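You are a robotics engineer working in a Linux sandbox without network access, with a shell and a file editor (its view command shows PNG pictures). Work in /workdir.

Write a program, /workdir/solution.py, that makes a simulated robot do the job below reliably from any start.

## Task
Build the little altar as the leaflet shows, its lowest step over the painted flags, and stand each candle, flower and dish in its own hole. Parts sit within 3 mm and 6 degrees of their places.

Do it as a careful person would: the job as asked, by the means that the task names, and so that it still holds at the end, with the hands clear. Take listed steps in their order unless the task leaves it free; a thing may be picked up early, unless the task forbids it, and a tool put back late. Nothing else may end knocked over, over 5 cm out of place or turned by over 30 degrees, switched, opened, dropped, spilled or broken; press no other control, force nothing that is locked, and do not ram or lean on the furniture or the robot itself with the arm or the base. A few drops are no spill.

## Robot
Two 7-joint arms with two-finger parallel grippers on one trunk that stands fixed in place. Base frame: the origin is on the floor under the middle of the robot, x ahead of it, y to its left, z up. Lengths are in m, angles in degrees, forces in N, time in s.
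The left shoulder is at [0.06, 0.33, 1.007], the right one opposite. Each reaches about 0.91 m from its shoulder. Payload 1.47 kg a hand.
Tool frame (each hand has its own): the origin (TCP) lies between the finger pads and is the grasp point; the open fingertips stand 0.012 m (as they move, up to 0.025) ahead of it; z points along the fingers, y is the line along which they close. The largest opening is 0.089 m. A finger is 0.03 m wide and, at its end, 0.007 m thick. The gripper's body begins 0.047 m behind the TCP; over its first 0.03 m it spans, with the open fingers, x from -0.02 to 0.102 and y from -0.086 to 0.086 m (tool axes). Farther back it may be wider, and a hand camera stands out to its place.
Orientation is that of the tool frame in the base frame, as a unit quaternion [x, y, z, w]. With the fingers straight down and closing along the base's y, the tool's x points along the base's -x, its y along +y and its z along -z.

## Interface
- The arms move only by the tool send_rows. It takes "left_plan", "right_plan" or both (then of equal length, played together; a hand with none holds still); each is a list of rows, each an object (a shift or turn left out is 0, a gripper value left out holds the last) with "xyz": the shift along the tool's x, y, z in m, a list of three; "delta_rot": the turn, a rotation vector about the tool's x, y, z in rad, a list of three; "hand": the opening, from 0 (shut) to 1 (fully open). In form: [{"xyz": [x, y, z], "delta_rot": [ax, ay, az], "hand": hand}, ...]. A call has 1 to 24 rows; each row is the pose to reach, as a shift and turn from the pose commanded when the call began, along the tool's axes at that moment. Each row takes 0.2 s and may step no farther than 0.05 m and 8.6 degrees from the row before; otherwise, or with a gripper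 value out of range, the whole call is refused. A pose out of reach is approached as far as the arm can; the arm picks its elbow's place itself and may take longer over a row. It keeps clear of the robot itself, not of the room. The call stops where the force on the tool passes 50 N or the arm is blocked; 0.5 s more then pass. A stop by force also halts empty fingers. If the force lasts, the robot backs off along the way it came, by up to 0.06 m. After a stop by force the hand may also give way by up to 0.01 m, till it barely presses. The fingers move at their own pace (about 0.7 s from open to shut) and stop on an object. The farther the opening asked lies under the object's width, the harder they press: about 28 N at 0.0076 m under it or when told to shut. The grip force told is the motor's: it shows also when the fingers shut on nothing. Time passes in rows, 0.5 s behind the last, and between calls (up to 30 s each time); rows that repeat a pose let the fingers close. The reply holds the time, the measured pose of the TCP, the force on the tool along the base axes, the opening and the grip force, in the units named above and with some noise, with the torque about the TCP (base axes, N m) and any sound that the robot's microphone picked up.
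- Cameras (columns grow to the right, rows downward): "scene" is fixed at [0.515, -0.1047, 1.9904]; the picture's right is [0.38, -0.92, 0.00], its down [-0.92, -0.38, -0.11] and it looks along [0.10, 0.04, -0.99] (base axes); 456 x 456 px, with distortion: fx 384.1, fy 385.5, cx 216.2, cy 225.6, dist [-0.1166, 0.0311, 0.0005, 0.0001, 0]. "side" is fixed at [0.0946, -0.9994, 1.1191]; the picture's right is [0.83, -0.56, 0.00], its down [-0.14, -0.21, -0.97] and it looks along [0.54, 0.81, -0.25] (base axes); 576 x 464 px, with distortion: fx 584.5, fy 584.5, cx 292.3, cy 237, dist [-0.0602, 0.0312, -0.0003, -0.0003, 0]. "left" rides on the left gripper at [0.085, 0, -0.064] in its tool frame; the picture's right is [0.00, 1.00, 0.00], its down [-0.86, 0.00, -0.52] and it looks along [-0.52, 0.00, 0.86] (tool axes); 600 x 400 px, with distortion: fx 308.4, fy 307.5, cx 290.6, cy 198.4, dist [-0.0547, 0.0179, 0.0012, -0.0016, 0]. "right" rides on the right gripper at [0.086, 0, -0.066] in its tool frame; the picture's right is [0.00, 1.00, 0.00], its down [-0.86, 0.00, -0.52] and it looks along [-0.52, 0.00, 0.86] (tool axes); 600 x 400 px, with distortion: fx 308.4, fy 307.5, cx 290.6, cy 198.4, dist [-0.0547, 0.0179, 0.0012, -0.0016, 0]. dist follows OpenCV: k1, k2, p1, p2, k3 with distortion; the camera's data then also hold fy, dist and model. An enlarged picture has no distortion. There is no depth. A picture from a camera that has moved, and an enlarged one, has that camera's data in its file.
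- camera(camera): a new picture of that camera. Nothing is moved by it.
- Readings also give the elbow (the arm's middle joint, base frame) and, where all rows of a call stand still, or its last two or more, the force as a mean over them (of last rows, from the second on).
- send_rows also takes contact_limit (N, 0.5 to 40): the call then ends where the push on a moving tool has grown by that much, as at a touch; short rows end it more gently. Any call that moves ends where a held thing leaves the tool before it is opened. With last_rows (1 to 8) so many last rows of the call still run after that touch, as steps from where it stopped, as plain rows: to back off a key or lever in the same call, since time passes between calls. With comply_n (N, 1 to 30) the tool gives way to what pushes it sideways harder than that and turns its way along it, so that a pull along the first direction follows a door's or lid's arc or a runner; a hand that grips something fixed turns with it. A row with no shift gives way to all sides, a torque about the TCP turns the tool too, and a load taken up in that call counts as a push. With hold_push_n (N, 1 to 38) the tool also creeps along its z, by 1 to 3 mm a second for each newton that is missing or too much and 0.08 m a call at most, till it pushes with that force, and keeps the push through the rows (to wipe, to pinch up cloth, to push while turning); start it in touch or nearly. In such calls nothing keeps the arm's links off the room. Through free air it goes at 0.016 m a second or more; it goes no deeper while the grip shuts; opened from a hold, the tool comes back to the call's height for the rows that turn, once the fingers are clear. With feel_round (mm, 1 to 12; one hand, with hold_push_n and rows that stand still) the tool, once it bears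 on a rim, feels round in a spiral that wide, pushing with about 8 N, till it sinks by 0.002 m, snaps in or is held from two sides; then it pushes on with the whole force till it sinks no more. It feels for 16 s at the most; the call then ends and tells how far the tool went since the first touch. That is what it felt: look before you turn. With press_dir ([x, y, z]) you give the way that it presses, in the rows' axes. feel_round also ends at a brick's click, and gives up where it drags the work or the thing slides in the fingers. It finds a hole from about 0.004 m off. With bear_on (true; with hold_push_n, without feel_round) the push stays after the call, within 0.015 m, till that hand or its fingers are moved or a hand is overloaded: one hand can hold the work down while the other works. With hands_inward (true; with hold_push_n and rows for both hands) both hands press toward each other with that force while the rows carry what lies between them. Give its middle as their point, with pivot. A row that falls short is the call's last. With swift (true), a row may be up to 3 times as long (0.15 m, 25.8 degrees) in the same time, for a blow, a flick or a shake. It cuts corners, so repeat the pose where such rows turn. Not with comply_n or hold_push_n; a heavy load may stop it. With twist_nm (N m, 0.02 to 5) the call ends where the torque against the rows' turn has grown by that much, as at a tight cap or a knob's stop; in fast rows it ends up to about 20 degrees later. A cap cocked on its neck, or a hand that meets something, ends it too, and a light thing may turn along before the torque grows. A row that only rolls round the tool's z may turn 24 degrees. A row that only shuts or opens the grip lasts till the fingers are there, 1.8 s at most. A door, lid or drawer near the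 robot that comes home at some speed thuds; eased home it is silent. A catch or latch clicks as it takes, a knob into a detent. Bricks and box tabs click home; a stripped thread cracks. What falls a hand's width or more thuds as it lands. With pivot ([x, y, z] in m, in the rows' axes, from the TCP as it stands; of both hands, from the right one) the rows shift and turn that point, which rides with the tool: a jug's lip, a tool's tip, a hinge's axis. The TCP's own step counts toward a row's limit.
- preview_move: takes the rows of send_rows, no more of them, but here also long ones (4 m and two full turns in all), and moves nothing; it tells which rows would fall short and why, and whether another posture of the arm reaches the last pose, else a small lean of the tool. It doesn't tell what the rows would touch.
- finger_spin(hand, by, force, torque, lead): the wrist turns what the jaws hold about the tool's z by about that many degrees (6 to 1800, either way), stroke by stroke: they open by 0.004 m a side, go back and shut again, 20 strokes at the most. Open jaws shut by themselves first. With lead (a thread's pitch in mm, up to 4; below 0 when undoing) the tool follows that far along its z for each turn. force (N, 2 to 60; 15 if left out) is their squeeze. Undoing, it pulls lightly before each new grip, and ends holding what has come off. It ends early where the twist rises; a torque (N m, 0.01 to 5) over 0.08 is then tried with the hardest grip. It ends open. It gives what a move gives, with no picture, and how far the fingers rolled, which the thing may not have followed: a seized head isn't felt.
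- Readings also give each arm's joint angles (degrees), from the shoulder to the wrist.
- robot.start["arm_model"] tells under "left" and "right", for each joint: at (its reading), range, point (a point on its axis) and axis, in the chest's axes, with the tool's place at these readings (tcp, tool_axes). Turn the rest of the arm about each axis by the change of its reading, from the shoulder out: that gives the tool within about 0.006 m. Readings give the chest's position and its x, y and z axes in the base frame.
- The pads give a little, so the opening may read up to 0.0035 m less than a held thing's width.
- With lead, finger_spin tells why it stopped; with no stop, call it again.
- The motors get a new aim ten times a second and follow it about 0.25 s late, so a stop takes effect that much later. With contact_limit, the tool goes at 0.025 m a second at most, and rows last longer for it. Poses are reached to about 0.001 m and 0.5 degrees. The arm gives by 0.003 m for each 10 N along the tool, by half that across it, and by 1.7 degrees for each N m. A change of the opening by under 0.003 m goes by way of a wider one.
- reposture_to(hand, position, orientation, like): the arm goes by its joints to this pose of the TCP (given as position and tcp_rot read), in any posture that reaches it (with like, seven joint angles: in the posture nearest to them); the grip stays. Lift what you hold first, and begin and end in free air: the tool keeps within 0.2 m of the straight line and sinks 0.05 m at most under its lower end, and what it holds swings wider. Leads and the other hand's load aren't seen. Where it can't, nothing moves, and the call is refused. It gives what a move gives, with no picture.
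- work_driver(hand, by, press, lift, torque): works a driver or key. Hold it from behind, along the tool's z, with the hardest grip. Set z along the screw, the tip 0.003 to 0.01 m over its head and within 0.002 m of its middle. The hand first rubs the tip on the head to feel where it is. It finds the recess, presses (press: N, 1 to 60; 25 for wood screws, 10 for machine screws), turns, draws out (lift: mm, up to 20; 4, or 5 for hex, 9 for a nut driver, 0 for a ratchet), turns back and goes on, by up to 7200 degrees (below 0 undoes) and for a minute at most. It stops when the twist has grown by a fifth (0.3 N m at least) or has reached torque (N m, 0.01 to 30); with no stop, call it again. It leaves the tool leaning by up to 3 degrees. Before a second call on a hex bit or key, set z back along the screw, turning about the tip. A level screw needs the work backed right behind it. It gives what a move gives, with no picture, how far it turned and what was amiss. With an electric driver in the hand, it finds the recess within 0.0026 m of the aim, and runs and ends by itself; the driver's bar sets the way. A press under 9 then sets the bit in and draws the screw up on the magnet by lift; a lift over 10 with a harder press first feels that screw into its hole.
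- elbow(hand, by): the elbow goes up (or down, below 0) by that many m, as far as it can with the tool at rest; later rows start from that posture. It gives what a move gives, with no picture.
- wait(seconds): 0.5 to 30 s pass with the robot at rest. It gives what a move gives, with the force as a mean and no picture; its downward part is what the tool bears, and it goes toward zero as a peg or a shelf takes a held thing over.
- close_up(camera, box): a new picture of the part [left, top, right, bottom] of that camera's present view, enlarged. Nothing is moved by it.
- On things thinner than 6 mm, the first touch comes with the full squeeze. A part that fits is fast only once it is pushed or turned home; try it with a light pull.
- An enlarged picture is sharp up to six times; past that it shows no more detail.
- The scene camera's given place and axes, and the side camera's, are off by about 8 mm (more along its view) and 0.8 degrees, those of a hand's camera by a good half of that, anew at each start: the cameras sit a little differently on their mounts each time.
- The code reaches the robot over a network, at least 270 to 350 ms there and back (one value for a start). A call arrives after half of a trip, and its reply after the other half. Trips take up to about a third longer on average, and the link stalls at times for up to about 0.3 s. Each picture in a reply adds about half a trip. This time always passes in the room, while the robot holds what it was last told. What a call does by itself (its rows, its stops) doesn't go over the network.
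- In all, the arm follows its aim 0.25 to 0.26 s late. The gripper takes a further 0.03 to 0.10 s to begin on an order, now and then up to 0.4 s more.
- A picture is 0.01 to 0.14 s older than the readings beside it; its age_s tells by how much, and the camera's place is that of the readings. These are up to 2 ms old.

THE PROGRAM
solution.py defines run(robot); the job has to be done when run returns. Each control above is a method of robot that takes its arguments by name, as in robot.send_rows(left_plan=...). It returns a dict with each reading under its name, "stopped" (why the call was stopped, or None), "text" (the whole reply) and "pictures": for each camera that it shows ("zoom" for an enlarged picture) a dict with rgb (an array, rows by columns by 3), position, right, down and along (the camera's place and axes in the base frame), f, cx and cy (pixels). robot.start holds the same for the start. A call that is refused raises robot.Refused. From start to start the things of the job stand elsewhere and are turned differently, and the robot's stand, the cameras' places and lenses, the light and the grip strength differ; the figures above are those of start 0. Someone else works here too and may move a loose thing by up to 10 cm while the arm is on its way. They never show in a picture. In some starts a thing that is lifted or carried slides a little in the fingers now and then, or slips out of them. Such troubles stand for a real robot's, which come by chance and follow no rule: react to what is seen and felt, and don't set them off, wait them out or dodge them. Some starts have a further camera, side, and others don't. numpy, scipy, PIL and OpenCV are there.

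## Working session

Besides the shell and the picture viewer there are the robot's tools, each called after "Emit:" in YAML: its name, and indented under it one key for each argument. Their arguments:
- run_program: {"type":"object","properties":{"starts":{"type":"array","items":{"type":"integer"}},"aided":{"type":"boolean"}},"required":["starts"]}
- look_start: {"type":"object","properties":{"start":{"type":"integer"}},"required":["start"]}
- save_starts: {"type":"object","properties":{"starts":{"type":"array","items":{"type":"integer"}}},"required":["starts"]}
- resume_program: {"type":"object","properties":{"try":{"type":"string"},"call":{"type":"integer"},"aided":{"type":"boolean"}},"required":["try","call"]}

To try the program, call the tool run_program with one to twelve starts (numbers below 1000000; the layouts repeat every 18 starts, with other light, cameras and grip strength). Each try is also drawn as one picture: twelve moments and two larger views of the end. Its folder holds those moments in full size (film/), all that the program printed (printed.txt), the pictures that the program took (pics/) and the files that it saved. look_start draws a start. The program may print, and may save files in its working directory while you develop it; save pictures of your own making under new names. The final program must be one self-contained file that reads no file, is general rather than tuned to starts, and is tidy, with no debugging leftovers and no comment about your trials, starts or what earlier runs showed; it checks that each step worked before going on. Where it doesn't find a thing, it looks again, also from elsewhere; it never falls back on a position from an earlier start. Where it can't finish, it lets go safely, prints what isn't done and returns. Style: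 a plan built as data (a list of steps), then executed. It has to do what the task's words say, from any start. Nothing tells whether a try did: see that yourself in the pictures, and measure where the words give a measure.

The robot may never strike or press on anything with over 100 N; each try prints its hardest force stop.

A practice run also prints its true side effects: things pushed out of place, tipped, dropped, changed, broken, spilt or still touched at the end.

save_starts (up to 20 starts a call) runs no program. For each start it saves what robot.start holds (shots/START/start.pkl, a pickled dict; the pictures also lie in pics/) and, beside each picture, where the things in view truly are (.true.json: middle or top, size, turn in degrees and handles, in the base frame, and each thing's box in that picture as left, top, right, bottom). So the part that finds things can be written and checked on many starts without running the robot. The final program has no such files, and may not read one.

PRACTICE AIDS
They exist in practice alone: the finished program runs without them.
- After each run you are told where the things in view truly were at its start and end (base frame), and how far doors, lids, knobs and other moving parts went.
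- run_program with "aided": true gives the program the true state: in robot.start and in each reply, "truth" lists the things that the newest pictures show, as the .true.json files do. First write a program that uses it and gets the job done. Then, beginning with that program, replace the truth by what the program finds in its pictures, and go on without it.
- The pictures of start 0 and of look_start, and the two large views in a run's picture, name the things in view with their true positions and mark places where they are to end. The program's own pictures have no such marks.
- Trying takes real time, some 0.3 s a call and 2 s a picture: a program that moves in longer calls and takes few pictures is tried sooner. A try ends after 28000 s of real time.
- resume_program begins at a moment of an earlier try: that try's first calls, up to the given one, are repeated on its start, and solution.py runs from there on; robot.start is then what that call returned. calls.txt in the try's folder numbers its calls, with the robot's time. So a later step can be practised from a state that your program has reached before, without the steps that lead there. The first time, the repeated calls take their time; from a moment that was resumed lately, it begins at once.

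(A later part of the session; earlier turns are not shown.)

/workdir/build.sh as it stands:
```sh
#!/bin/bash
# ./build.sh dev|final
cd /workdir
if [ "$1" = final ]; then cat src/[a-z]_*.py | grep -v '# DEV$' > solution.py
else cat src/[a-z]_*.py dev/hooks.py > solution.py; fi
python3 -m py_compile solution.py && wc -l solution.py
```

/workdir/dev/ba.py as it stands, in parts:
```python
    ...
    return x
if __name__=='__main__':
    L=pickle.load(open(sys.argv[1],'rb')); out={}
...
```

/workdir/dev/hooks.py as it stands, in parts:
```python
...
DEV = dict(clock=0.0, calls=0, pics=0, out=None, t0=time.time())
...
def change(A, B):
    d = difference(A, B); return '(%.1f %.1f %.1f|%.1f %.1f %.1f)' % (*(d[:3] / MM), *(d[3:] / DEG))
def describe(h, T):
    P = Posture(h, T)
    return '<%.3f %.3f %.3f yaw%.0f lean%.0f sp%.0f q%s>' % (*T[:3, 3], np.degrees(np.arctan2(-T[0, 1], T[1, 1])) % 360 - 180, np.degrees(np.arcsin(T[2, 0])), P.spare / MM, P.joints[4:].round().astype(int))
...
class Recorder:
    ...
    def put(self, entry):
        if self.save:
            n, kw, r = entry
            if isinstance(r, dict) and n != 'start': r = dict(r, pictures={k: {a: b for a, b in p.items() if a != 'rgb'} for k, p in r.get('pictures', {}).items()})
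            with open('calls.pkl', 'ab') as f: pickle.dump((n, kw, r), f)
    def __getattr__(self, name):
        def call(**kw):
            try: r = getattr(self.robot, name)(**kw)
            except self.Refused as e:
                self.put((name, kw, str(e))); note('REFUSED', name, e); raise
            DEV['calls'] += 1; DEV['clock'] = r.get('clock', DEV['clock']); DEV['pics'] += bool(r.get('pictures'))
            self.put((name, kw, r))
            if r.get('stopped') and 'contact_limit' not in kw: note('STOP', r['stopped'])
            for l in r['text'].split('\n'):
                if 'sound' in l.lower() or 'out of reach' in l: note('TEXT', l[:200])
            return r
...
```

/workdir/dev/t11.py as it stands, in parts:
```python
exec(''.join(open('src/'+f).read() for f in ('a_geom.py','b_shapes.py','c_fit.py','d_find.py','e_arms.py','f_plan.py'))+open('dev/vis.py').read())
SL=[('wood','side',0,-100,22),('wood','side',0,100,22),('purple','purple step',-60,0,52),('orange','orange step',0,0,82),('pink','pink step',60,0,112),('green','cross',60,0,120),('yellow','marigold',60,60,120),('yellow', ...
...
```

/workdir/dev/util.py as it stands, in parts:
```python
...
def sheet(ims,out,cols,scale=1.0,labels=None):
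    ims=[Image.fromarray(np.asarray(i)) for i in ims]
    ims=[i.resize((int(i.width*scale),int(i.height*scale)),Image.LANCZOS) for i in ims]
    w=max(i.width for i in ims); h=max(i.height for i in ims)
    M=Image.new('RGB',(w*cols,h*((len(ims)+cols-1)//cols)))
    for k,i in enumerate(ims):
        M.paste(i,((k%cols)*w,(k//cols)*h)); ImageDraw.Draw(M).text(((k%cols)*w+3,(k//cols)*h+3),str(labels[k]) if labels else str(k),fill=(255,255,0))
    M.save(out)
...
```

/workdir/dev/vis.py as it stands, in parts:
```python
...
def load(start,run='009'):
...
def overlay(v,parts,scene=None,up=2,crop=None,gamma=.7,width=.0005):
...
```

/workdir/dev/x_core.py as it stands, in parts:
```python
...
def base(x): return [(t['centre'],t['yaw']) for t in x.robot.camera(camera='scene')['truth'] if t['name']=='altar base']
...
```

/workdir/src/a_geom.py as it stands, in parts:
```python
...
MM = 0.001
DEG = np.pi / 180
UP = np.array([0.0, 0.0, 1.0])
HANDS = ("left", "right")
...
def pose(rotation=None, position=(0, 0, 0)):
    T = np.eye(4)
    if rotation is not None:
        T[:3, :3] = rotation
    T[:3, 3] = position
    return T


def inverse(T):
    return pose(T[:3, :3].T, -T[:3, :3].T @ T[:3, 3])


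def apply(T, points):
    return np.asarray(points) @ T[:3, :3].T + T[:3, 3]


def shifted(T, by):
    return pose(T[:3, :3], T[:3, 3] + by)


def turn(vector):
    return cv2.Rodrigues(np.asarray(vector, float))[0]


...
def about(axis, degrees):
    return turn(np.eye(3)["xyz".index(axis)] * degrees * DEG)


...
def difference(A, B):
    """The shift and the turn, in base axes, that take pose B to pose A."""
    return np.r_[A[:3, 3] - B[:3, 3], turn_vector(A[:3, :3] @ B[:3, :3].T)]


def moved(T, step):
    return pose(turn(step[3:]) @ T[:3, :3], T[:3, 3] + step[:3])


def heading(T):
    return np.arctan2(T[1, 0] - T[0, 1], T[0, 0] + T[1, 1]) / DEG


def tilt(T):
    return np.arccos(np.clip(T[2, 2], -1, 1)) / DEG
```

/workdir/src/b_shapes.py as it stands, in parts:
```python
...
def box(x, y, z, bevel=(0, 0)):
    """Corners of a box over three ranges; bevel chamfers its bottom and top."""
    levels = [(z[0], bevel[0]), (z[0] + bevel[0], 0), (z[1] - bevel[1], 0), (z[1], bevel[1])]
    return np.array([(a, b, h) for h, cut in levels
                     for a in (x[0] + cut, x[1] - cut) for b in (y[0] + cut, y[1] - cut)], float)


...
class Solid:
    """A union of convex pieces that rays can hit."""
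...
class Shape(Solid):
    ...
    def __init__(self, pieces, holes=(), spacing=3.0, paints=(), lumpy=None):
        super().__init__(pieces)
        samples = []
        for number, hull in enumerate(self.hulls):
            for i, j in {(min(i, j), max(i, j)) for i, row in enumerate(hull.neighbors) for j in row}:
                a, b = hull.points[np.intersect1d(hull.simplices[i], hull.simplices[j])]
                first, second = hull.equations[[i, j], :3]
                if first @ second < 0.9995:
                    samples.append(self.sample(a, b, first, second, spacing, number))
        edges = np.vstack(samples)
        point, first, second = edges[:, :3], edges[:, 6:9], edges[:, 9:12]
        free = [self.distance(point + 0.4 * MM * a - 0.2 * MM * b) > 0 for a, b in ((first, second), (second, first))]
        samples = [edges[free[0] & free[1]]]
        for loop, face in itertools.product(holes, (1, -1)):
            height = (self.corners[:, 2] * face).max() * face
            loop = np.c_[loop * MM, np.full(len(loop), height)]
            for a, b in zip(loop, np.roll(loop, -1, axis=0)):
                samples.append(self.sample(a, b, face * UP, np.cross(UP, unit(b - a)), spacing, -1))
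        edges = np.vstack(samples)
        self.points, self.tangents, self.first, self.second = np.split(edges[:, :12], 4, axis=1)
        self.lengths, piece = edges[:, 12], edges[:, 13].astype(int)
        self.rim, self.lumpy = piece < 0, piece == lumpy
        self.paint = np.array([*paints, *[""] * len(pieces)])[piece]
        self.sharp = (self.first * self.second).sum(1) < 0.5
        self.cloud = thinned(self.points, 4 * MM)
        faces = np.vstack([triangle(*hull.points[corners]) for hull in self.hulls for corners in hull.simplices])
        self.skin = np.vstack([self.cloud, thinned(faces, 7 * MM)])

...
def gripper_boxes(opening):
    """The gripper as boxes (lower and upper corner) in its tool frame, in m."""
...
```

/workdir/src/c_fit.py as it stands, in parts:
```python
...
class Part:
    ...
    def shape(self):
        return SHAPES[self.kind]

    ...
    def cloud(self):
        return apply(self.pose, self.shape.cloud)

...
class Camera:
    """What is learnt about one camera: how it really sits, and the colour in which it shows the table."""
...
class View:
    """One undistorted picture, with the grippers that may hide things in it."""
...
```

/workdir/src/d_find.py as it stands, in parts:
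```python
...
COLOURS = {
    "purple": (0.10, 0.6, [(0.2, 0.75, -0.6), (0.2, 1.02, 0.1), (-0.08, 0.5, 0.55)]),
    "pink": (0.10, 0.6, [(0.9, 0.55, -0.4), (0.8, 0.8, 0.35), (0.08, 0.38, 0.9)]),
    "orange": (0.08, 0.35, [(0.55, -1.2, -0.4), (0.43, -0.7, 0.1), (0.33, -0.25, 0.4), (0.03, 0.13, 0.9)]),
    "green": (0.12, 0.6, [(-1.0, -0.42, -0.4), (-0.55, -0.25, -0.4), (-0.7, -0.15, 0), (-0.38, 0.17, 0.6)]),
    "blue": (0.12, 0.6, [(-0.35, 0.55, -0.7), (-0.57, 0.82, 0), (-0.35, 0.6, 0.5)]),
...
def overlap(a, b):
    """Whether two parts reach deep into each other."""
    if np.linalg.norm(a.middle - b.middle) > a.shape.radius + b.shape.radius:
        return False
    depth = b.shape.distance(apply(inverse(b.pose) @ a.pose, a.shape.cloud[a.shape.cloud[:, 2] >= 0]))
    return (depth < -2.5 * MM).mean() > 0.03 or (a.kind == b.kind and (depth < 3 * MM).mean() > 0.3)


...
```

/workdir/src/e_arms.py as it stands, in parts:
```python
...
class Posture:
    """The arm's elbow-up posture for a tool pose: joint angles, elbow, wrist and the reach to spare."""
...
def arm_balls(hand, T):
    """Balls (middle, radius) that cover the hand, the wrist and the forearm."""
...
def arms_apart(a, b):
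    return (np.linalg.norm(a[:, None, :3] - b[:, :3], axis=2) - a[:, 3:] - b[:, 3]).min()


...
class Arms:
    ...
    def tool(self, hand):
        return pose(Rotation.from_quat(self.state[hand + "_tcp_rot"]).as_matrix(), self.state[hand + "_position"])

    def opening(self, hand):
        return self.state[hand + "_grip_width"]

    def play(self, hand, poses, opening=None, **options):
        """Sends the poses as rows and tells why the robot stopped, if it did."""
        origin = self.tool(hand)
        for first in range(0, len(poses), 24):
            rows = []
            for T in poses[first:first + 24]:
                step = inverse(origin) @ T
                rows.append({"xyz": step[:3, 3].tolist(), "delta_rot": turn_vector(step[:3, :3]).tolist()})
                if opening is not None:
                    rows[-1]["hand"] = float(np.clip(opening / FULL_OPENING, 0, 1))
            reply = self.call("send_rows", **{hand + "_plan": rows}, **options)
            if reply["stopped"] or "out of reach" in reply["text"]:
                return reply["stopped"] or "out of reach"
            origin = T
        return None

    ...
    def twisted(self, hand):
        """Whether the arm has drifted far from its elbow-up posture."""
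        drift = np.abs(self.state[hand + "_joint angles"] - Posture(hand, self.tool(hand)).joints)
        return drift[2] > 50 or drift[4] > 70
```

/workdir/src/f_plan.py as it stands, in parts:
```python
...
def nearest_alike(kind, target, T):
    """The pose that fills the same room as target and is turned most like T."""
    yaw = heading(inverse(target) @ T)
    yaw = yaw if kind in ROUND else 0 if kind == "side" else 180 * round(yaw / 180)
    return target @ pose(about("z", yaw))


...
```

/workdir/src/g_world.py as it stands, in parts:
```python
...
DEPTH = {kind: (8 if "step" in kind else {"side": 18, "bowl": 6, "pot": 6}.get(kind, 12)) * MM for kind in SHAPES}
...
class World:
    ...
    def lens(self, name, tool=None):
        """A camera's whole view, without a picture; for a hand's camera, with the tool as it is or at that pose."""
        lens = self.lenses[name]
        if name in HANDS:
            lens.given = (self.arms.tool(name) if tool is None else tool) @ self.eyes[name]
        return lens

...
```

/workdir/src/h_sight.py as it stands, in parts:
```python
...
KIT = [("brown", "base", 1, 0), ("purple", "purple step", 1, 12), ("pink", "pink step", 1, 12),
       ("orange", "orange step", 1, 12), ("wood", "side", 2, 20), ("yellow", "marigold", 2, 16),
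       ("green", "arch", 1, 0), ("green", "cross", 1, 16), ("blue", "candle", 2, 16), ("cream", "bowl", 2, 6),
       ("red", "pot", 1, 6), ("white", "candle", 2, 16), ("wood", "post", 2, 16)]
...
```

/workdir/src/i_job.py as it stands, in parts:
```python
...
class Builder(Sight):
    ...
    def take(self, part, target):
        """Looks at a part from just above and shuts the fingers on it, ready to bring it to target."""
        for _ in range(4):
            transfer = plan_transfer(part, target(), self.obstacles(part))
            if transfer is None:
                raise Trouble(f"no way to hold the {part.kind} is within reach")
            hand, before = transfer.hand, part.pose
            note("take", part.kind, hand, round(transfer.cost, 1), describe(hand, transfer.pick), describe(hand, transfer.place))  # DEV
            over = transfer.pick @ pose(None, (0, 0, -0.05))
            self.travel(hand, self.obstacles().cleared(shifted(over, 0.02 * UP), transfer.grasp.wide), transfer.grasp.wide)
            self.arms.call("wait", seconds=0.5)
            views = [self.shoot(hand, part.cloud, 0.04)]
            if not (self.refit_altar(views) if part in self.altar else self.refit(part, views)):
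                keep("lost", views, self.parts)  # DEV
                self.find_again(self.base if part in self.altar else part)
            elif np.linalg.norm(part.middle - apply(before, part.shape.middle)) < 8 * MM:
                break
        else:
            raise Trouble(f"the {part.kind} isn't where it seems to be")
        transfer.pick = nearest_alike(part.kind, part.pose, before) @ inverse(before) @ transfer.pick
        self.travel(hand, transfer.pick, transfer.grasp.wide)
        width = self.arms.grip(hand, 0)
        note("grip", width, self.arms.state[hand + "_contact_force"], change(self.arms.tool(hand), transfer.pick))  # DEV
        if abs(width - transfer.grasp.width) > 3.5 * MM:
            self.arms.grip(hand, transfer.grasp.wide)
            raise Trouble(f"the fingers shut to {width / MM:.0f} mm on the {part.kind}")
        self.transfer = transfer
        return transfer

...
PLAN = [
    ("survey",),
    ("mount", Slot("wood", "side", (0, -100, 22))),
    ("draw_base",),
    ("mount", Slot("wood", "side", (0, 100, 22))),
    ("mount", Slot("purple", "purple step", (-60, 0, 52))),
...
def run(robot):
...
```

```bash
cd /workdir && cat > dev/fake.py <<'EOF'
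"""Kinematic stand-in for the robot, to shake out logic errors offline. usage: fake.py start [events]"""
import sys, glob, os
src=''.join(open(f).read() for f in sorted(glob.glob('src/[a-z]_*.py')))+open('dev/hooks.py').read()
src=src.replace("        super().__init__(pieces)\n        samples = []","        super().__init__(pieces); self.holes=holes; self.paints=paints\n        samples = []")
open('/tmp/fake_src.py','w').write(src); exec(compile(src,'/tmp/fake_src.py','exec'))
exec(open('dev/vis.py').read())
TC=np.array([91,71,53.])
def rgb_of(name):
    line=COLOURS[name][2]; a,b,l=line[len(line)//2] if len(line)>2 else np.mean(line,0); g=l-(a+b)/3
    return np.clip((np.exp([g+a,g,g+b])-.03)*TC,0,255)
def faces(solid):
    if not hasattr(solid,'F'):
        solid.F=[]
        for k,(h,pl) in enumerate(zip(solid.hulls,solid.planes)):
            for p in pl:
                v=h.points[np.abs(h.points@p[:3]+p[3])<2e-6]
                if len(v)>2: solid.F.append((k,p,v))
    return solid.F
def render(T,f,c,size,items):
    S=2; W,H=size[0]*S,size[1]*S; f=f*S; c=(np.array(c)+.5)*S-.5
    im=np.full((H,W,3),170,np.float32); iz=np.zeros((H,W),np.float32); I=inverse(T)
    def poly(v,n,d,col,bias=1):
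        if v[:,2].min()<.01:
            hull=v[cv2.convexHull((v@np.linalg.svd(n[None])[2][1:].T).astype(np.float32),returnPoints=False)[:,0]]; out=[]
            for a,b in zip(hull,np.roll(hull,-1,0)):
                if a[2]>=.01: out.append(a)
                if (a[2]>=.01)!=(b[2]>=.01): out.append(a+(b-a)*(.01-a[2])/(b[2]-a[2]))
            if len(out)<3: return
            v=np.array(out)
        u=v[:,:2]/v[:,2:]*f+c; lo=np.maximum(u.min(0).astype(int)-1,0); hi=np.minimum(u.max(0).astype(int)+2,[W,H])
        if (hi<=lo).any(): return
        m=np.zeros((hi[1]-lo[1],hi[0]-lo[0]),np.uint8); cv2.fillPoly(m,[cv2.convexHull(((u-lo)*16).round().astype(np.int32))],1,8,4)
        z=-(n[0]*(np.arange(lo[0],hi[0])-c[0])/f+n[2]+n[1]*(np.arange(lo[1],hi[1])[:,None]-c[1])/f)/d
        z=np.clip(z,1/v[:,2].max(),1/v[:,2].min())*bias
        sl=np.s_[lo[1]:hi[1],lo[0]:hi[0]]; m=(m>0)&(z>iz[sl]); iz[sl][m]=z[m]; im[sl][m]=col
    for solid,P,name in items:
        M=I@P
        for k,p,v in faces(solid):
            n=M[:3,:3]@p[:3]; d=p[3]-n@M[:3,3]
            if d<=1e-5: continue
            nm=solid.paints[k] if k<len(getattr(solid,'paints',())) else name
            col=rgb_of(nm) if isinstance(nm,str) else np.array(nm,float); nw=P[:3,:3]@p[:3]
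            poly(apply(M,v),n,d,col*(.8+.2*nw[2]-.08*nw[0]+.04*nw[1]))
            if abs(p[2])>.999:
                for h in getattr(solid,'holes',()): poly(apply(M,np.c_[h*MM,np.full(len(h),v[0,2])]),n,d,col*.3,1.0005)
    im=cv2.GaussianBlur(cv2.resize(im,size,interpolation=cv2.INTER_AREA),(0,0),.6)
    return np.clip(im+np.random.randn(*im.shape)*2,0,255).astype(np.uint8)
class Fake:
    class Refused(Exception): pass
    def __init__(s,start,events=''):
        s.rng=np.random.default_rng(start); s.events=dict(e.split('=') for e in events.split(',') if e)
        st=pickle.load(open(f'shots/{start%18}/start.pkl','rb')); s.st=st; s.clock=0
        s.T={h:pose(Rotation.from_quat(st[h+'_tcp_rot']).as_matrix(),st[h+'_position']) for h in HANDS}; s.w={h:.089 for h in HANDS}
        s.lens={k:View(p,Camera()) for k,p in st['pictures'].items()}
        s.eye={h:inverse(s.T[h])@s.lens[h].given for h in HANDS}
        s.err={k:moved(pose(),s.rng.normal(size=6)*np.r_[[.004]*3,[.4*DEG]*3]) for k in s.lens}
        s.P=[Part(*p) for p in pickle.load(open(f'dev/cal{start}.pkl','rb'))[1]]; s.base=s.P[0]; s.on=[]
        dz=.74-s.base.pose[2,3]
        for p in s.P:
            p.pose[2,3]+=dz
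            if 'step' not in p.kind: p.pose=pose(about('z',heading(p.pose)),(*p.pose[:2,3],.74+[k[3] for k in KIT if k[1]==p.kind][0]*MM))
        B=lambda x,y,z,c:(Solid([box(x,y,z)]),pose(),c)
        s.fix=[B((530,1150),(-640,590),(700,740),TC),B((575,715),(-390,-250),(740,756),(140,115,85)),B((765,925),(-340,-260),(740,760),(95,75,48)),
               B((654,662),(145,385),(740,752),(150,125,95)),B((818,826),(145,385),(740,752),(150,125,95)),B((940,1130),(-250,200),(740,741),(220,220,215))]
        s.flag=Solid([box((-105.3,-105),(-120,120),(8,16))]); s.held={}; s.slots=[a[1] for a in PLAN if a[0]=='mount']; s.start=s.reply(); s.start['pictures']=st['pictures']; s.grips=0
    def reply(s,stopped=None,text=''):
        r=dict(stopped=stopped,text=text,pictures={},clock=s.clock)
        for h in HANDS: r.update({h+'_position':s.T[h][:3,3].tolist(),h+'_tcp_rot':Rotation.from_matrix(s.T[h][:3,:3]).as_quat().tolist(),h+'_grip_width':s.w[h],h+'_joint angles':Posture(h,s.T[h]).joints.tolist(),h+'_contact_force':[0,0,0]})
        return r
    def wait(s,seconds): s.clock+=seconds; return s.reply()
    def elbow(s,hand,by): return s.reply()
    def reposture_to(s,hand,position,orientation,like):
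        s.clock+=3; s.T[hand]=pose(Rotation.from_quat(orientation).as_matrix(),position)
        if hand in s.held: s.held[hand][0].pose=s.T[hand]@s.held[hand][1]
        return s.reply()
    def close_up(s,camera,box):
        L=s.lens[camera]; G=s.T[camera]@s.eye[camera] if camera in HANDS else L.given; k=L.size[0]/(box[2]-box[0]); c=(L.centre-box[:2])*k
        assert box[0]>=0 and box[1]>=0 and box[2]<=L.size[0] and box[3]<=L.size[1]
        items=s.fix+[(p.shape,p.pose,p.colour) for p in s.P]+[(s.flag,s.base.pose,(200,30,120))]+[(Solid([globals()['box'](*zip(a,b)) for a,b in gripper_boxes(s.w[h])[:-1]/MM]),s.T[h],(40,38,36)) for h in HANDS]
        r=s.reply(); r['pictures']={'zoom':dict(rgb=render(G@s.err[camera],L.f*k,c,tuple(int(v) for v in L.size),items),f=L.f*k,cx=c[0],cy=c[1],position=G[:3,3],right=G[:3,0],down=G[:3,1],along=G[:3,2])}
        return r
    def seat_of(s,p):
        c=[nearest_alike(p.kind,s.base.pose@pose(None,np.array(sl.place)*MM),p.pose) for sl in s.slots if sl.kind==p.kind]
        return min(c,key=lambda T:np.linalg.norm(T[:3,3]-p.pose[:3,3])) if c else None
    def fingers(s,h,w):
        if h in s.held:
            if w>s.w[h]:
                p=s.held.pop(h)[0]; T=s.seat_of(p); d=difference(p.pose,T)
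                if np.linalg.norm(d[:3])<.003:
                    if p not in s.on: s.on.append(p); print('   fake: seated',p.kind,change(p.pose,T))
                    p.pose=T
                else: print('   fake: released',p.kind,p.pose[:3,3],'tilt %.0f'%tilt(p.pose))
                s.w[h]=w
            return
        if w<s.w[h]:
            for p in s.P:
                q=apply(inverse(s.T[h]),p.skin); q=q[(np.abs(q[:,0])<.015)&(q[:,2]<.023)&(q[:,2]>-.016)&(np.abs(q[:,1])<s.w[h]/2+.001)]
                if len(q) and np.ptp(q[:,1])>max(w,.002):
                    off=(q[:,1].max()+q[:,1].min())/2; s.w[h]=np.ptp(q[:,1]); G=shifted(inverse(s.T[h])@p.pose,[0,-off*(p not in s.on),0]); s.held[h]=(p,G); s.grips+=1; s.rows=0
                    print('   fake: gripped',p.kind,'off %.1f'%(off/MM)); return
        s.w[h]=w
    def event(s,h):
        e=s.events.get(str(s.grips))
        if h not in s.held or not e: return
        s.rows+=1; kind,n,*a=e.split(':'); a=[float(v) for v in a]
        if s.rows!=int(n): return
        p,G=s.held[h]
        if kind=='slide': s.held[h]=(p,pose(about('y',a[2]),(a[0]*MM,0,a[1]*MM))@G); print('   fake: SLIDE')
        if kind=='move': q=s.P[int(a[0])]; D=moved(q.pose,np.r_[a[1]*MM,a[2]*MM,0,0,0,a[3]*DEG])@inverse(q.pose); print('   fake: MOVE',q.kind); [setattr(r,'pose',D@r.pose) for r in [q]+(s.on if q is s.base else [])]
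        if kind=='drop':
            R=about('z',a[2])@about('y',a[3])@about('x',a[4] if len(a)>4 else 0); p.pose=pose(R,(a[0],a[1],.74-(p.shape.corners@R[2]).min())); del s.held[h]; s.w[h]=0; print('   fake: DROP',p.kind); return 'the held thing left the tool'
    def send_rows(s,left_plan=None,right_plan=None,contact_limit=None,**kw):
        h='left' if left_plan else 'right'; rows=left_plan or right_plan; O=s.T[h]; last=pose(); assert 1<=len(rows)<=24
        for r in rows:
            D=pose(turn(r['delta_rot']),r['xyz']); d=difference(D,last); last=D
            if np.linalg.norm(d[:3])>.05 or np.linalg.norm(d[3:])>8.6*DEG: raise s.Refused('step too long %s'%d)
        s.clock+=.9; text=''
        for r in rows:
            T=O@pose(turn(r['delta_rot']),r['xyz']); s.clock+=.2
            if not Posture(h,T).spare>0: print('   fake: OUT OF REACH',h,describe(h,T)); return s.reply(None,'out of reach')
            if 'hand' in r: s.fingers(h,r['hand']*.089)
            before=s.T[h]; s.T[h]=T; e=s.event(h)
            if e: return s.reply(e)
            p=None
            if h in s.held:
                p,G=s.held[h]; N=T@G
                if p in s.on and N[2,3]-p.pose[2,3]<.002:
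                    N=pose(about('z',heading(N)),(*N[:2,3],p.pose[2,3])); D=N@inverse(p.pose)
                    for q in [s.base]+s.on: q.pose=D@q.pose
                else:
                    if p in s.on: s.on.remove(p)
                    down=T[2,3]<before[2,3]-1e-5; p.pose=N; S=s.seat_of(p); floor=.74+N[2,3]-p.cloud[:,2].min()
                    if np.linalg.norm((S-N)[:2,3])<.02:
                        ends=p.shape.cloud[p.shape.cloud[:,2]<p.shape.cloud[:,2].min()+.001]
                        floor=S[2,3]+(DEPTH[p.kind] if np.linalg.norm((apply(S,ends)-apply(N,ends))[:,:2],axis=1).max()>.0018 else 0)
                    if down and N[2,3]<floor:
                        s.T[h]=shifted(T,(floor-N[2,3])*UP); p.pose=s.T[h]@G
                        if not contact_limit: print('   fake: CRASH load',p.kind)
                        return s.reply('touch')
                    for q in s.P:
                        if q is not p and not contact_limit and overlap(p,q): print('   fake: load hits',q.kind)
            for q in s.P:
                if q is not p and np.linalg.norm(q.middle-T[:3,3])<.3:
                    x=apply(inverse(T),q.skin); b=gripper_boxes(s.w[h])
                    g=np.maximum(b[:,:1]-x,x-b[:,1:]).max(2).min()
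                    if g<-.0005:
                        print('   fake: gripper hits',q.kind,'%.1f'%(g/MM))
                        if contact_limit: s.T[h]=before; return s.reply('touch')
            a=arms_apart(arm_balls('left',s.T['left']),arm_balls('right',s.T['right']))
            if a<0: print('   fake: ARMS %.0f'%(a/MM))
        return s.reply()
if __name__=='__main__':
    DEV['echo']=True; K=[]; DEV['keep']=lambda tag,views,parts:K.extend(overlay(v,parts,up=1) for v in views)
    F=Fake(int(sys.argv[1]),sys.argv[2] if len(sys.argv)>2 else '')
    try: run(F)
    finally:
        if K: sheet(K[-12:],'v/a.png',3)
        print(len(F.on),'mounted')
EOF
export OMP_NUM_THREADS=1; timeout 500 python3 dev/fake.py 0 2>&1 | cut -c1-250 | head -80
```

```text
[0 p0 0s c1] == survey
[39 p13 62s c30] wood side [(0.93), (0.89), (0.1)]
[39 p13 62s c30] yellow marigold [(0.89), (0.79)]
[39 p13 62s c32] green arch [(0.96), (0.09)]
[39 p13 62s c33] green cross [(0.89)]
[39 p13 62s c33] blue candle [(0.69), (0.65), (0.19)]
[39 p13 62s c34] cream bowl [(0.94), (0.93)]
[39 p13 62s c34] red pot [(0.86)]
[39 p13 62s c35] white candle [(0.81), (0.68), (0.12)]
[39 p13 62s c36] wood post [(0.69), (0.57), (0.18)]
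[39 p13 62s c37] survey [('base', (0.92)), ('purp', (1.0)), ('pink', (1.0)), ('oran', (1.0)), ('side', (0.93)), ('side', (0.9)), ('mari', (0.92)), ('mari', (0.87)), ('arch', (0.97)), ('cros', (0.88)), ('cand', (0.66)), ('cand', (0.61)), ('bowl', (0.9
[39 p13 62s c37] flags {-1: (0.9990539262062441), 1: 0.08}
[39 p13 62s c37] == mount wood side at (0, -100, 22)
[39 p13 62s c37] take side right 3.0 <0.853 -0.329 0.822 yaw-0 lean20 sp12 q[ 0 49  0]> <0.771 -0.130 0.824 yaw-1 lean20 sp62 q[-10  38  25]>
[42 p14 66s c38] refit side 0.86 (0.2 0.0 0.1|-0.0 -0.0 -0.1)
   fake: gripped side off 0.1
[45 p14 73s c38] grip 0.008019199382644615 [0, 0, 0] (0.0 0.0 -0.0|0.0 0.0 0.0)
[48 p14 84s c39] watch True <0.722 0.027 0.909 yaw105 lean-32 sp59 q[ 35  51 104]>
[51 p16 84s c39] gauge 0.9 (0.1 0.1 0.7|0.2 0.1 0.0) 0.98 (-0.1 0.4 1.0|-0.0 0.0 0.1)
[54 p16 90s c39] lower (0.0 0.0 -0.0|0.0 0.0 -0.0) [0, 0, 0] touch
   fake: seated side (-0.1 0.3 0.0|-0.2 -0.1 0.1)
[59 p18 95s c40] misfit 0.82 (-0.0 -0.0 -0.3|-0.0 0.0 -0.1)
[59 p18 95s c40] == draw_base
[59 p18 95s c40] goal [ 0.64 -0.06  0.74] (-120.3 -30.9 -0.7|0.0 -0.0 0.8)
[59 p18 95s c41] park bowl [0.58 0.45]
[59 p18 95s c41] take bowl left 0.1 <0.591 0.076 0.773 yaw-16 lean-0 sp136 q[ 0 44  9]> <0.580 0.448 0.773 yaw15 lean0 sp192 q[ 0 38  2]>
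[62 p19 101s c41] refit bowl 0.9 (0.1 -0.2 -0.1|-0.0 0.0 -1.1)
   fake: gripped bowl off -0.0
[65 p19 106s c42] grip 0.043690040188060664 [0, 0, 0] (0.0 0.0 0.0|-0.0 -0.0 -0.0)
[68 p19 115s c42] lower (0.0 0.0 0.1|-0.0 0.0 -0.0) [0, 0, 0] touch
   fake: released bowl [0.58 0.45 0.75] tilt 0
[70 p19 118s c44] park bowl [ 0.66 -0.55]
[70 p19 118s c44] take bowl right 0.4 <0.597 -0.098 0.773 yaw-39 lean0 sp140 q[ 0 44 62]> <0.664 -0.548 0.773 yaw-75 lean0 sp83 q[ 0 52 55]>
[73 p20 121s c44] refit bowl 0.9 (0.2 -0.3 0.3|-0.0 -0.0 -2.3)
   fake: gripped bowl off -0.0
[76 p20 127s c45] grip 0.043685064575942345 [0, 0, 0] (0.0 0.0 -0.0|0.0 -0.0 0.0)
[79 p20 137s c45] lower (0.0 0.0 0.4|0.0 0.0 0.0) [0, 0, 0] touch
   fake: released bowl [ 0.66 -0.55  0.75] tilt 0
[81 p20 140s c46] park pot [0.66 0.46]
[81 p20 140s c46] take pot left 0.0 <0.581 -0.036 0.773 yaw-31 lean0 sp88 q[ 0 51  4]> <0.664 0.460 0.773 yaw15 lean0 sp107 q[ 0 48  3]>
[84 p21 144s c47] refit pot 0.83 (-0.1 -0.2 0.0|-0.0 -0.0 -1.5)
   fake: gripped pot off 0.0
[87 p21 150s c47] grip 0.0436473560436125 [0, 0, 0] (0.0 0.0 0.0|0.0 0.0 0.0)
[90 p21 160s c47] lower (0.0 0.0 0.2|-0.0 0.0 -0.0) [0, 0, 0] touch
   fake: released pot [0.66 0.46 0.75] tilt 0
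[92 p21 163s c47] take side right 1.2 <0.771 -0.129 0.825 yaw-1 lean10 sp24 q[-4 58 19]> <0.652 -0.160 0.824 yaw0 lean10 sp147 q[-5 38 20]>
[95 p22 168s c48] altar 0.93 (0.0 -0.4 -0.7|-0.0 -0.0 0.0)
   fake: gripped side off -0.0
[98 p22 175s c48] grip 0.008020016872280378 [0, 0, 0] (0.0 0.0 -0.0|-0.0 0.0 0.0)
[100 p22 182s c48] drawn None (-0.0 0.0 0.0|0.0 0.0 0.0)
[109 p24 197s c49] altar 0.83 (-0.1 -0.1 0.4|-0.0 -0.0 -0.0)
[109 p24 197s c49] == mount wood side at (0, 100, 22)
[109 p24 197s c49] take side right 3.5 <0.852 -0.272 0.822 yaw0 lean20 sp10 q[-2 50  5]> <0.652 0.040 0.824 yaw-0 lean20 sp91 q[-19  37  48]>
[112 p25 202s c50] refit side 0.86 (0.2 0.0 0.2|-0.0 -0.0 -0.1)
   fake: gripped side off 0.1
[115 p25 210s c50] grip 0.008038192423427848 [0, 0, 0] (0.0 0.0 0.0|-0.0 -0.0 0.0)
[118 p25 220s c51] watch True <0.645 0.202 0.909 yaw90 lean-32 sp122 q[37 63 73]>
[121 p27 221s c51] gauge 0.87 (0.0 0.1 0.2|0.0 0.1 -0.0) 0.97 (0.2 0.1 -0.0|-0.0 -0.0 0.0)
[124 p27 227s c51] lower (0.0 0.0 0.1|-0.0 -0.0 0.0) [0, 0, 0] touch
   fake: seated side (-0.1 -0.2 0.0|-0.1 -0.1 0.1)
[129 p29 232s c52] misfit 0.87 (-0.0 -0.1 -0.3|0.1 -0.0 -0.0)
[129 p29 232s c52] == mount purple step at (-60, 0, 52)
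[129 p29 232s c52] take purple step left 0.7 <0.723 0.167 0.766 yaw-0 lean0 sp43 q[-1 59 14]> <0.584 -0.060 0.806 yaw-90 lean0 sp70 q[  0  57 -53]>
[133 p30 240s c52] refit purple step 0.98 (0.2 -0.1 0.3|-0.5 -0.1 0.0)
   fake: gripped purple step off -0.0
[136 p30 246s c53] grip 0.05606761985522221 [0, 0, 0] (-0.0 0.0 0.0|0.0 0.0 -0.0)
[141 p30 262s c54] watch True <0.372 -0.059 0.964 yaw180 lean-32 sp346 q[ -39   40 -102]>
[144 p32 263s c54] gauge 0.99 (-0.1 0.2 -0.2|0.1 -0.6 0.0) 0.93 (-0.3 0.0 -0.3|-0.0 -0.0 -0.0)
[147 p32 268s c54] lower (0.0 0.0 -0.0|0.0 -0.0 0.0) [0, 0, 0] touch
   fake: seated purple step (0.1 0.1 0.0|-0.0 0.1 -0.0)
[152 p34 272s c55] misfit 0.99 (0.1 0.0 -0.1|-0.0 -0.4 0.0)
[152 p34 272s c55] == mount orange step at (0, 0, 82)
[152 p34 272s c55] take orange step left 0.9 <0.740 0.372 0.770 yaw5 lean10 sp84 q[12 40 -8]> <0.644 -0.060 0.838 yaw-90 lean10 sp41 q[ 10  60 -63]>
[155 p35 276s c55] refit orange step 0.98 (0.0 -0.1 0.2|-0.9 -0.1 0.0)
   fake: gripped orange step off -0.1
[158 p35 282s c55] grip 0.056070495413370613 [0, 0, 0] (0.0 0.0 0.0|-0.0 -0.0 0.0)
[162 p35 293s c56] watch True <0.431 -0.060 0.994 yaw180 lean-32 sp303 q[ -35   39 -112]>
[165 p37 294s c57] gauge 0.99 (-0.0 0.1 -0.2|0.0 -0.4 -0.0) 0.89 (0.4 -0.0 -0.1|-0.0 0.0 0.0)
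[168 p37 299s c57] lower (-0.0 0.0 0.0|0.0 -0.0 0.0) [0, 0, 0] touch
   fake: seated orange step (0.2 -0.0 0.0|0.0 -0.0 0.1)
```

```bash
cd /workdir
export OMP_NUM_THREADS=1; nohup python3 dev/fake.py 5 > /tmp/fake5.txt 2>&1 &
```

```text
(no output)
```

Emit:
run_program:
  starts: [0,5,21,52]
  aided: true

```text
start 0: the program ran to its end; ended at 1103 s after 594 calls; force stops 0; side effects: altar white2 is still touched; altar arch is still touched; picture: runs/010_start0/film.png
truly, at the start (base frame, m): altar base middle [0.764, -0.029, 0.751], turned -91.0 degrees; stepped side middle [0.845, -0.272, 0.8], turned -90.0 degrees; stepped side middle [0.845, -0.328, 0.8], turned -90.0 degrees; altar step middle [0.723, 0.167, 0.756], turned 0.0 degrees; altar step middle [0.741, 0.369, 0.756], turned 5.0 degrees; altar step middle [0.776, 0.261, 0.756], turned 2.0 degrees; wooden cross middle [0.695, -0.32, 0.799], turned -90.0 degrees; arch post middle [0.645, -0.27, 0.791], turned -90.0 degrees; potted marigold middle [0.695, -0.27, 0.772], turned -90.0 degrees; altar candle middle [0.645, -0.32, 0.773], turned -90.0 degrees; altar candle middle [0.595, -0.32, 0.773], turned -90.0 degrees; gourd bowl middle [0.592, 0.076, 0.753], turned -71.0 degrees; arch post middle [0.645, -0.37, 0.791], turned -90.0 degrees; potted marigold middle [0.695, -0.37, 0.772], turned -90.0 degrees; altar candle middle [0.595, -0.27, 0.773], turned -90.0 degrees; altar candle middle [0.595, -0.37, 0.773], turned -90.0 degrees
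truly, at the end (base frame, m): altar base middle [0.628, -0.06, 0.751], turned -91.0 degrees; stepped side middle [0.629, 0.04, 0.802], turned -91.0 degrees; stepped side middle [0.625, -0.16, 0.802], turned -91.0 degrees; altar step middle [0.568, -0.059, 0.796], turned -91.0 degrees; altar step middle [0.627, -0.06, 0.826], turned -91.0 degrees; altar step middle [0.688, -0.062, 0.856], turned -91.0 degrees; wooden cross middle [0.687, -0.062, 0.903], turned -91.0 degrees; arch post middle [0.69, 0.056, 0.895], turned -78.0 degrees; potted marigold middle [0.686, -0.122, 0.877], turned -73.0 degrees; altar candle middle [0.645, -0.32, 0.773], turned -90.0 degrees; altar candle middle [0.595, -0.32, 0.773], turned -90.0 degrees; gourd bowl middle [0.568, 0.255, 0.753], turned -58.0 degrees; arch post middle [0.685, -0.18, 0.895], turned -80.0 degrees; potted marigold middle [0.689, -0.002, 0.877], turned -30.0 degrees; altar candle middle [0.629, 0.014, 0.897], turned -12.0 degrees; altar candle middle [0.595, -0.37, 0.773], turned -90.0 degrees
mount wood side at (0, 100, 22) - the part won't go in
mount wood side at (0, 100, 22) - the part won't go in
mount white candle at (0, 72, 90) - the part won't go in
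mount white candle at (0, 72, 90) - the right hand was stopped: stopped in row 7 (right hand): the force on the tool changed by as much as was asked; the commanded pose now lies on the row's line, as far along as the tool got
mount white candle at (0, 72, 90) - the right hand was stopped: stopped in row 7 (right hand): the force on the tool changed by as much as was asked; the commanded pose now lies on the row's line, as far along as the tool got
Not done from here on: mount white candle at (0, 72, 90)

start 5: the program ran to its end; ended at 1086 s after 554 calls; force stops 0; side effects: altar white2 is still touched; altar arch is still touched; picture: runs/010_start5/film.png
truly, at the start (base frame, m): altar base middle [0.775, -0.053, 0.751], turned -78.0 degrees; stepped side middle [0.845, -0.272, 0.8], turned -90.0 degrees; stepped side middle [0.845, -0.328, 0.8], turned -90.0 degrees; altar step middle [0.758, 0.167, 0.756], turned 4.0 degrees; altar step middle [0.76, 0.393, 0.754], turned -4.0 degrees; altar step middle [0.72, 0.299, 0.756], turned -1.0 degrees; wooden cross middle [0.695, -0.32, 0.799], turned -90.0 degrees; arch post middle [0.645, -0.27, 0.791], turned -90.0 degrees; potted marigold middle [0.695, -0.27, 0.772], turned -90.0 degrees; altar candle middle [0.645, -0.32, 0.773], turned -90.0 degrees; altar candle middle [0.595, -0.32, 0.773], turned -90.0 degrees; gourd bowl middle [0.602, 0.009, 0.753], turned -79.0 degrees; arch post middle [0.645, -0.37, 0.791], turned -90.0 degrees; potted marigold middle [0.695, -0.37, 0.772], turned -90.0 degrees; altar candle middle [0.595, -0.27, 0.773], turned -90.0 degrees; altar candle middle [0.595, -0.37, 0.773], turned -90.0 degrees
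truly, at the end (base frame, m): altar base middle [0.626, -0.065, 0.751], turned -91.0 degrees; stepped side middle [0.627, 0.035, 0.802], turned -91.0 degrees; stepped side middle [0.625, -0.165, 0.802], turned -91.0 degrees; altar step middle [0.566, -0.064, 0.796], turned -90.0 degrees; altar step middle [0.626, -0.065, 0.826], turned -91.0 degrees; altar step middle [0.687, -0.066, 0.856], turned -91.0 degrees; wooden cross middle [0.687, -0.066, 0.903], turned -90.0 degrees; arch post middle [0.686, -0.184, 0.895], turned -88.0 degrees; potted marigold middle [0.686, -0.126, 0.877], turned -106.0 degrees; altar candle middle [0.645, -0.32, 0.773], turned -90.0 degrees; altar candle middle [0.595, -0.32, 0.773], turned -90.0 degrees; gourd bowl middle [0.572, 0.423, 0.753], turned -34.0 degrees; arch post middle [0.688, 0.052, 0.895], turned -76.0 degrees; potted marigold middle [0.688, -0.006, 0.877], turned -30.0 degrees; altar candle middle [0.626, 0.007, 0.903], turned 0.0 degrees; altar candle middle [0.595, -0.37, 0.773], turned -90.0 degrees
draw_base - the fingers shut to 0 mm on the bowl
mount white candle at (0, 72, 90) - the part won't go in
mount white candle at (0, 72, 90) - the part and its seat aren't both in sight
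mount white candle at (0, 72, 90) - the right hand was stopped: stopped in row 8 (right hand): the force on the tool changed by as much as was asked; the commanded pose now lies on the row's line, as far along as the tool got
Not done from here on: mount white candle at (0, 72, 90)

start 21: the program ran to its end; ended at 302 s after 167 calls; force stops 0; side effects: altar side2 is still touched; picture: runs/010_start21/film.png
truly, at the start (base frame, m): altar base middle [0.79, -0.061, 0.751], turned -92.0 degrees; stepped side middle [0.845, -0.272, 0.8], turned -90.0 degrees; stepped side middle [0.845, -0.328, 0.8], turned -90.0 degrees; altar step middle [0.737, 0.144, 0.756], turned -1.0 degrees; altar step middle [0.703, 0.343, 0.756], turned 1.0 degrees; altar step middle [0.706, 0.246, 0.756], turned 1.0 degrees; wooden cross middle [0.695, -0.32, 0.799], turned -90.0 degrees; arch post middle [0.645, -0.27, 0.791], turned -90.0 degrees; potted marigold middle [0.695, -0.27, 0.772], turned -90.0 degrees; altar candle middle [0.645, -0.32, 0.773], turned -90.0 degrees; altar candle middle [0.595, -0.32, 0.773], turned -90.0 degrees; gourd bowl middle [0.64, 0.061, 0.753], turned -90.0 degrees; arch post middle [0.645, -0.37, 0.791], turned -90.0 degrees; potted marigold middle [0.695, -0.37, 0.772], turned -90.0 degrees; altar candle middle [0.595, -0.27, 0.773], turned -90.0 degrees; altar candle middle [0.595, -0.37, 0.773], turned -90.0 degrees
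truly, at the end (base frame, m): altar base middle [0.79, -0.061, 0.751], turned -92.0 degrees; stepped side middle [0.845, -0.272, 0.8], turned -90.0 degrees; stepped side middle [0.801, -0.16, 0.826], turned -93.0 degrees; altar step middle [0.737, 0.144, 0.756], turned -1.0 degrees; altar step middle [0.703, 0.343, 0.756], turned 1.0 degrees; altar step middle [0.706, 0.246, 0.756], turned 1.0 degrees; wooden cross middle [0.695, -0.32, 0.799], turned -90.0 degrees; arch post middle [0.645, -0.27, 0.791], turned -90.0 degrees; potted marigold middle [0.695, -0.27, 0.772], turned -90.0 degrees; altar candle middle [0.645, -0.32, 0.773], turned -90.0 degrees; altar candle middle [0.595, -0.32, 0.773], turned -90.0 degrees; gourd bowl middle [0.64, 0.061, 0.753], turned -90.0 degrees; arch post middle [0.645, -0.37, 0.791], turned -90.0 degrees; potted marigold middle [0.695, -0.37, 0.772], turned -90.0 degrees; altar candle middle [0.595, -0.27, 0.773], turned -90.0 degrees; altar candle middle [0.595, -0.37, 0.773], turned -90.0 degrees
mount wood side at (0, -100, 22) - the part won't go in
mount wood side at (0, -100, 22) - the part won't go in
mount wood side at (0, -100, 22) - the part and its seat aren't both in sight
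Not done from here on: mount wood side at (0, -100, 22)

start 52: the program ran to its end; ended at 295 s after 128 calls; force stops 0; side effects: none; picture: runs/010_start52/film.png
truly, at the start (base frame, m): altar base middle [0.807, -0.025, 0.751], turned -93.0 degrees; stepped side middle [0.845, -0.272, 0.8], turned -90.0 degrees; stepped side middle [0.845, -0.328, 0.8], turned -90.0 degrees; altar step middle [0.722, 0.175, 0.756], turned 0.0 degrees; altar step middle [0.773, 0.373, 0.756], turned -1.0 degrees; altar step middle [0.737, 0.285, 0.756], turned -2.0 degrees; wooden cross middle [0.695, -0.32, 0.799], turned -90.0 degrees; arch post middle [0.645, -0.27, 0.791], turned -90.0 degrees; potted marigold middle [0.695, -0.27, 0.772], turned -90.0 degrees; altar candle middle [0.645, -0.32, 0.773], turned -90.0 degrees; altar candle middle [0.595, -0.32, 0.773], turned -90.0 degrees; gourd bowl middle [0.598, 0.091, 0.753], turned -119.0 degrees; arch post middle [0.645, -0.37, 0.791], turned -90.0 degrees; potted marigold middle [0.695, -0.37, 0.772], turned -90.0 degrees; altar candle middle [0.595, -0.27, 0.773], turned -90.0 degrees; altar candle middle [0.595, -0.37, 0.773], turned -90.0 degrees
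truly, at the end (base frame, m): altar base middle [0.632, -0.06, 0.751], turned -91.0 degrees; stepped side middle [0.845, -0.272, 0.8], turned -90.0 degrees; stepped side middle [0.63, -0.16, 0.802], turned -91.0 degrees; altar step middle [0.722, 0.175, 0.756], turned 0.0 degrees; altar step middle [0.773, 0.373, 0.756], turned -1.0 degrees; altar step middle [0.737, 0.285, 0.756], turned -2.0 degrees; wooden cross middle [0.695, -0.32, 0.799], turned -90.0 degrees; arch post middle [0.645, -0.27, 0.791], turned -90.0 degrees; potted marigold middle [0.695, -0.27, 0.772], turned -90.0 degrees; altar candle middle [0.645, -0.32, 0.773], turned -90.0 degrees; altar candle middle [0.595, -0.32, 0.773], turned -90.0 degrees; gourd bowl middle [0.568, 0.377, 0.753], turned -89.0 degrees; arch post middle [0.645, -0.37, 0.791], turned -90.0 degrees; potted marigold middle [0.695, -0.37, 0.772], turned -90.0 degrees; altar candle middle [0.595, -0.27, 0.773], turned -90.0 degrees; altar candle middle [0.595, -0.37, 0.773], turned -90.0 degrees
mount wood side at (0, 100, 22) - no part for it is within reach
mount wood side at (0, 100, 22) - no part for it is within reach
mount wood side at (0, 100, 22) - no part for it is within reach
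Not done from here on: mount wood side at (0, 100, 22)
```

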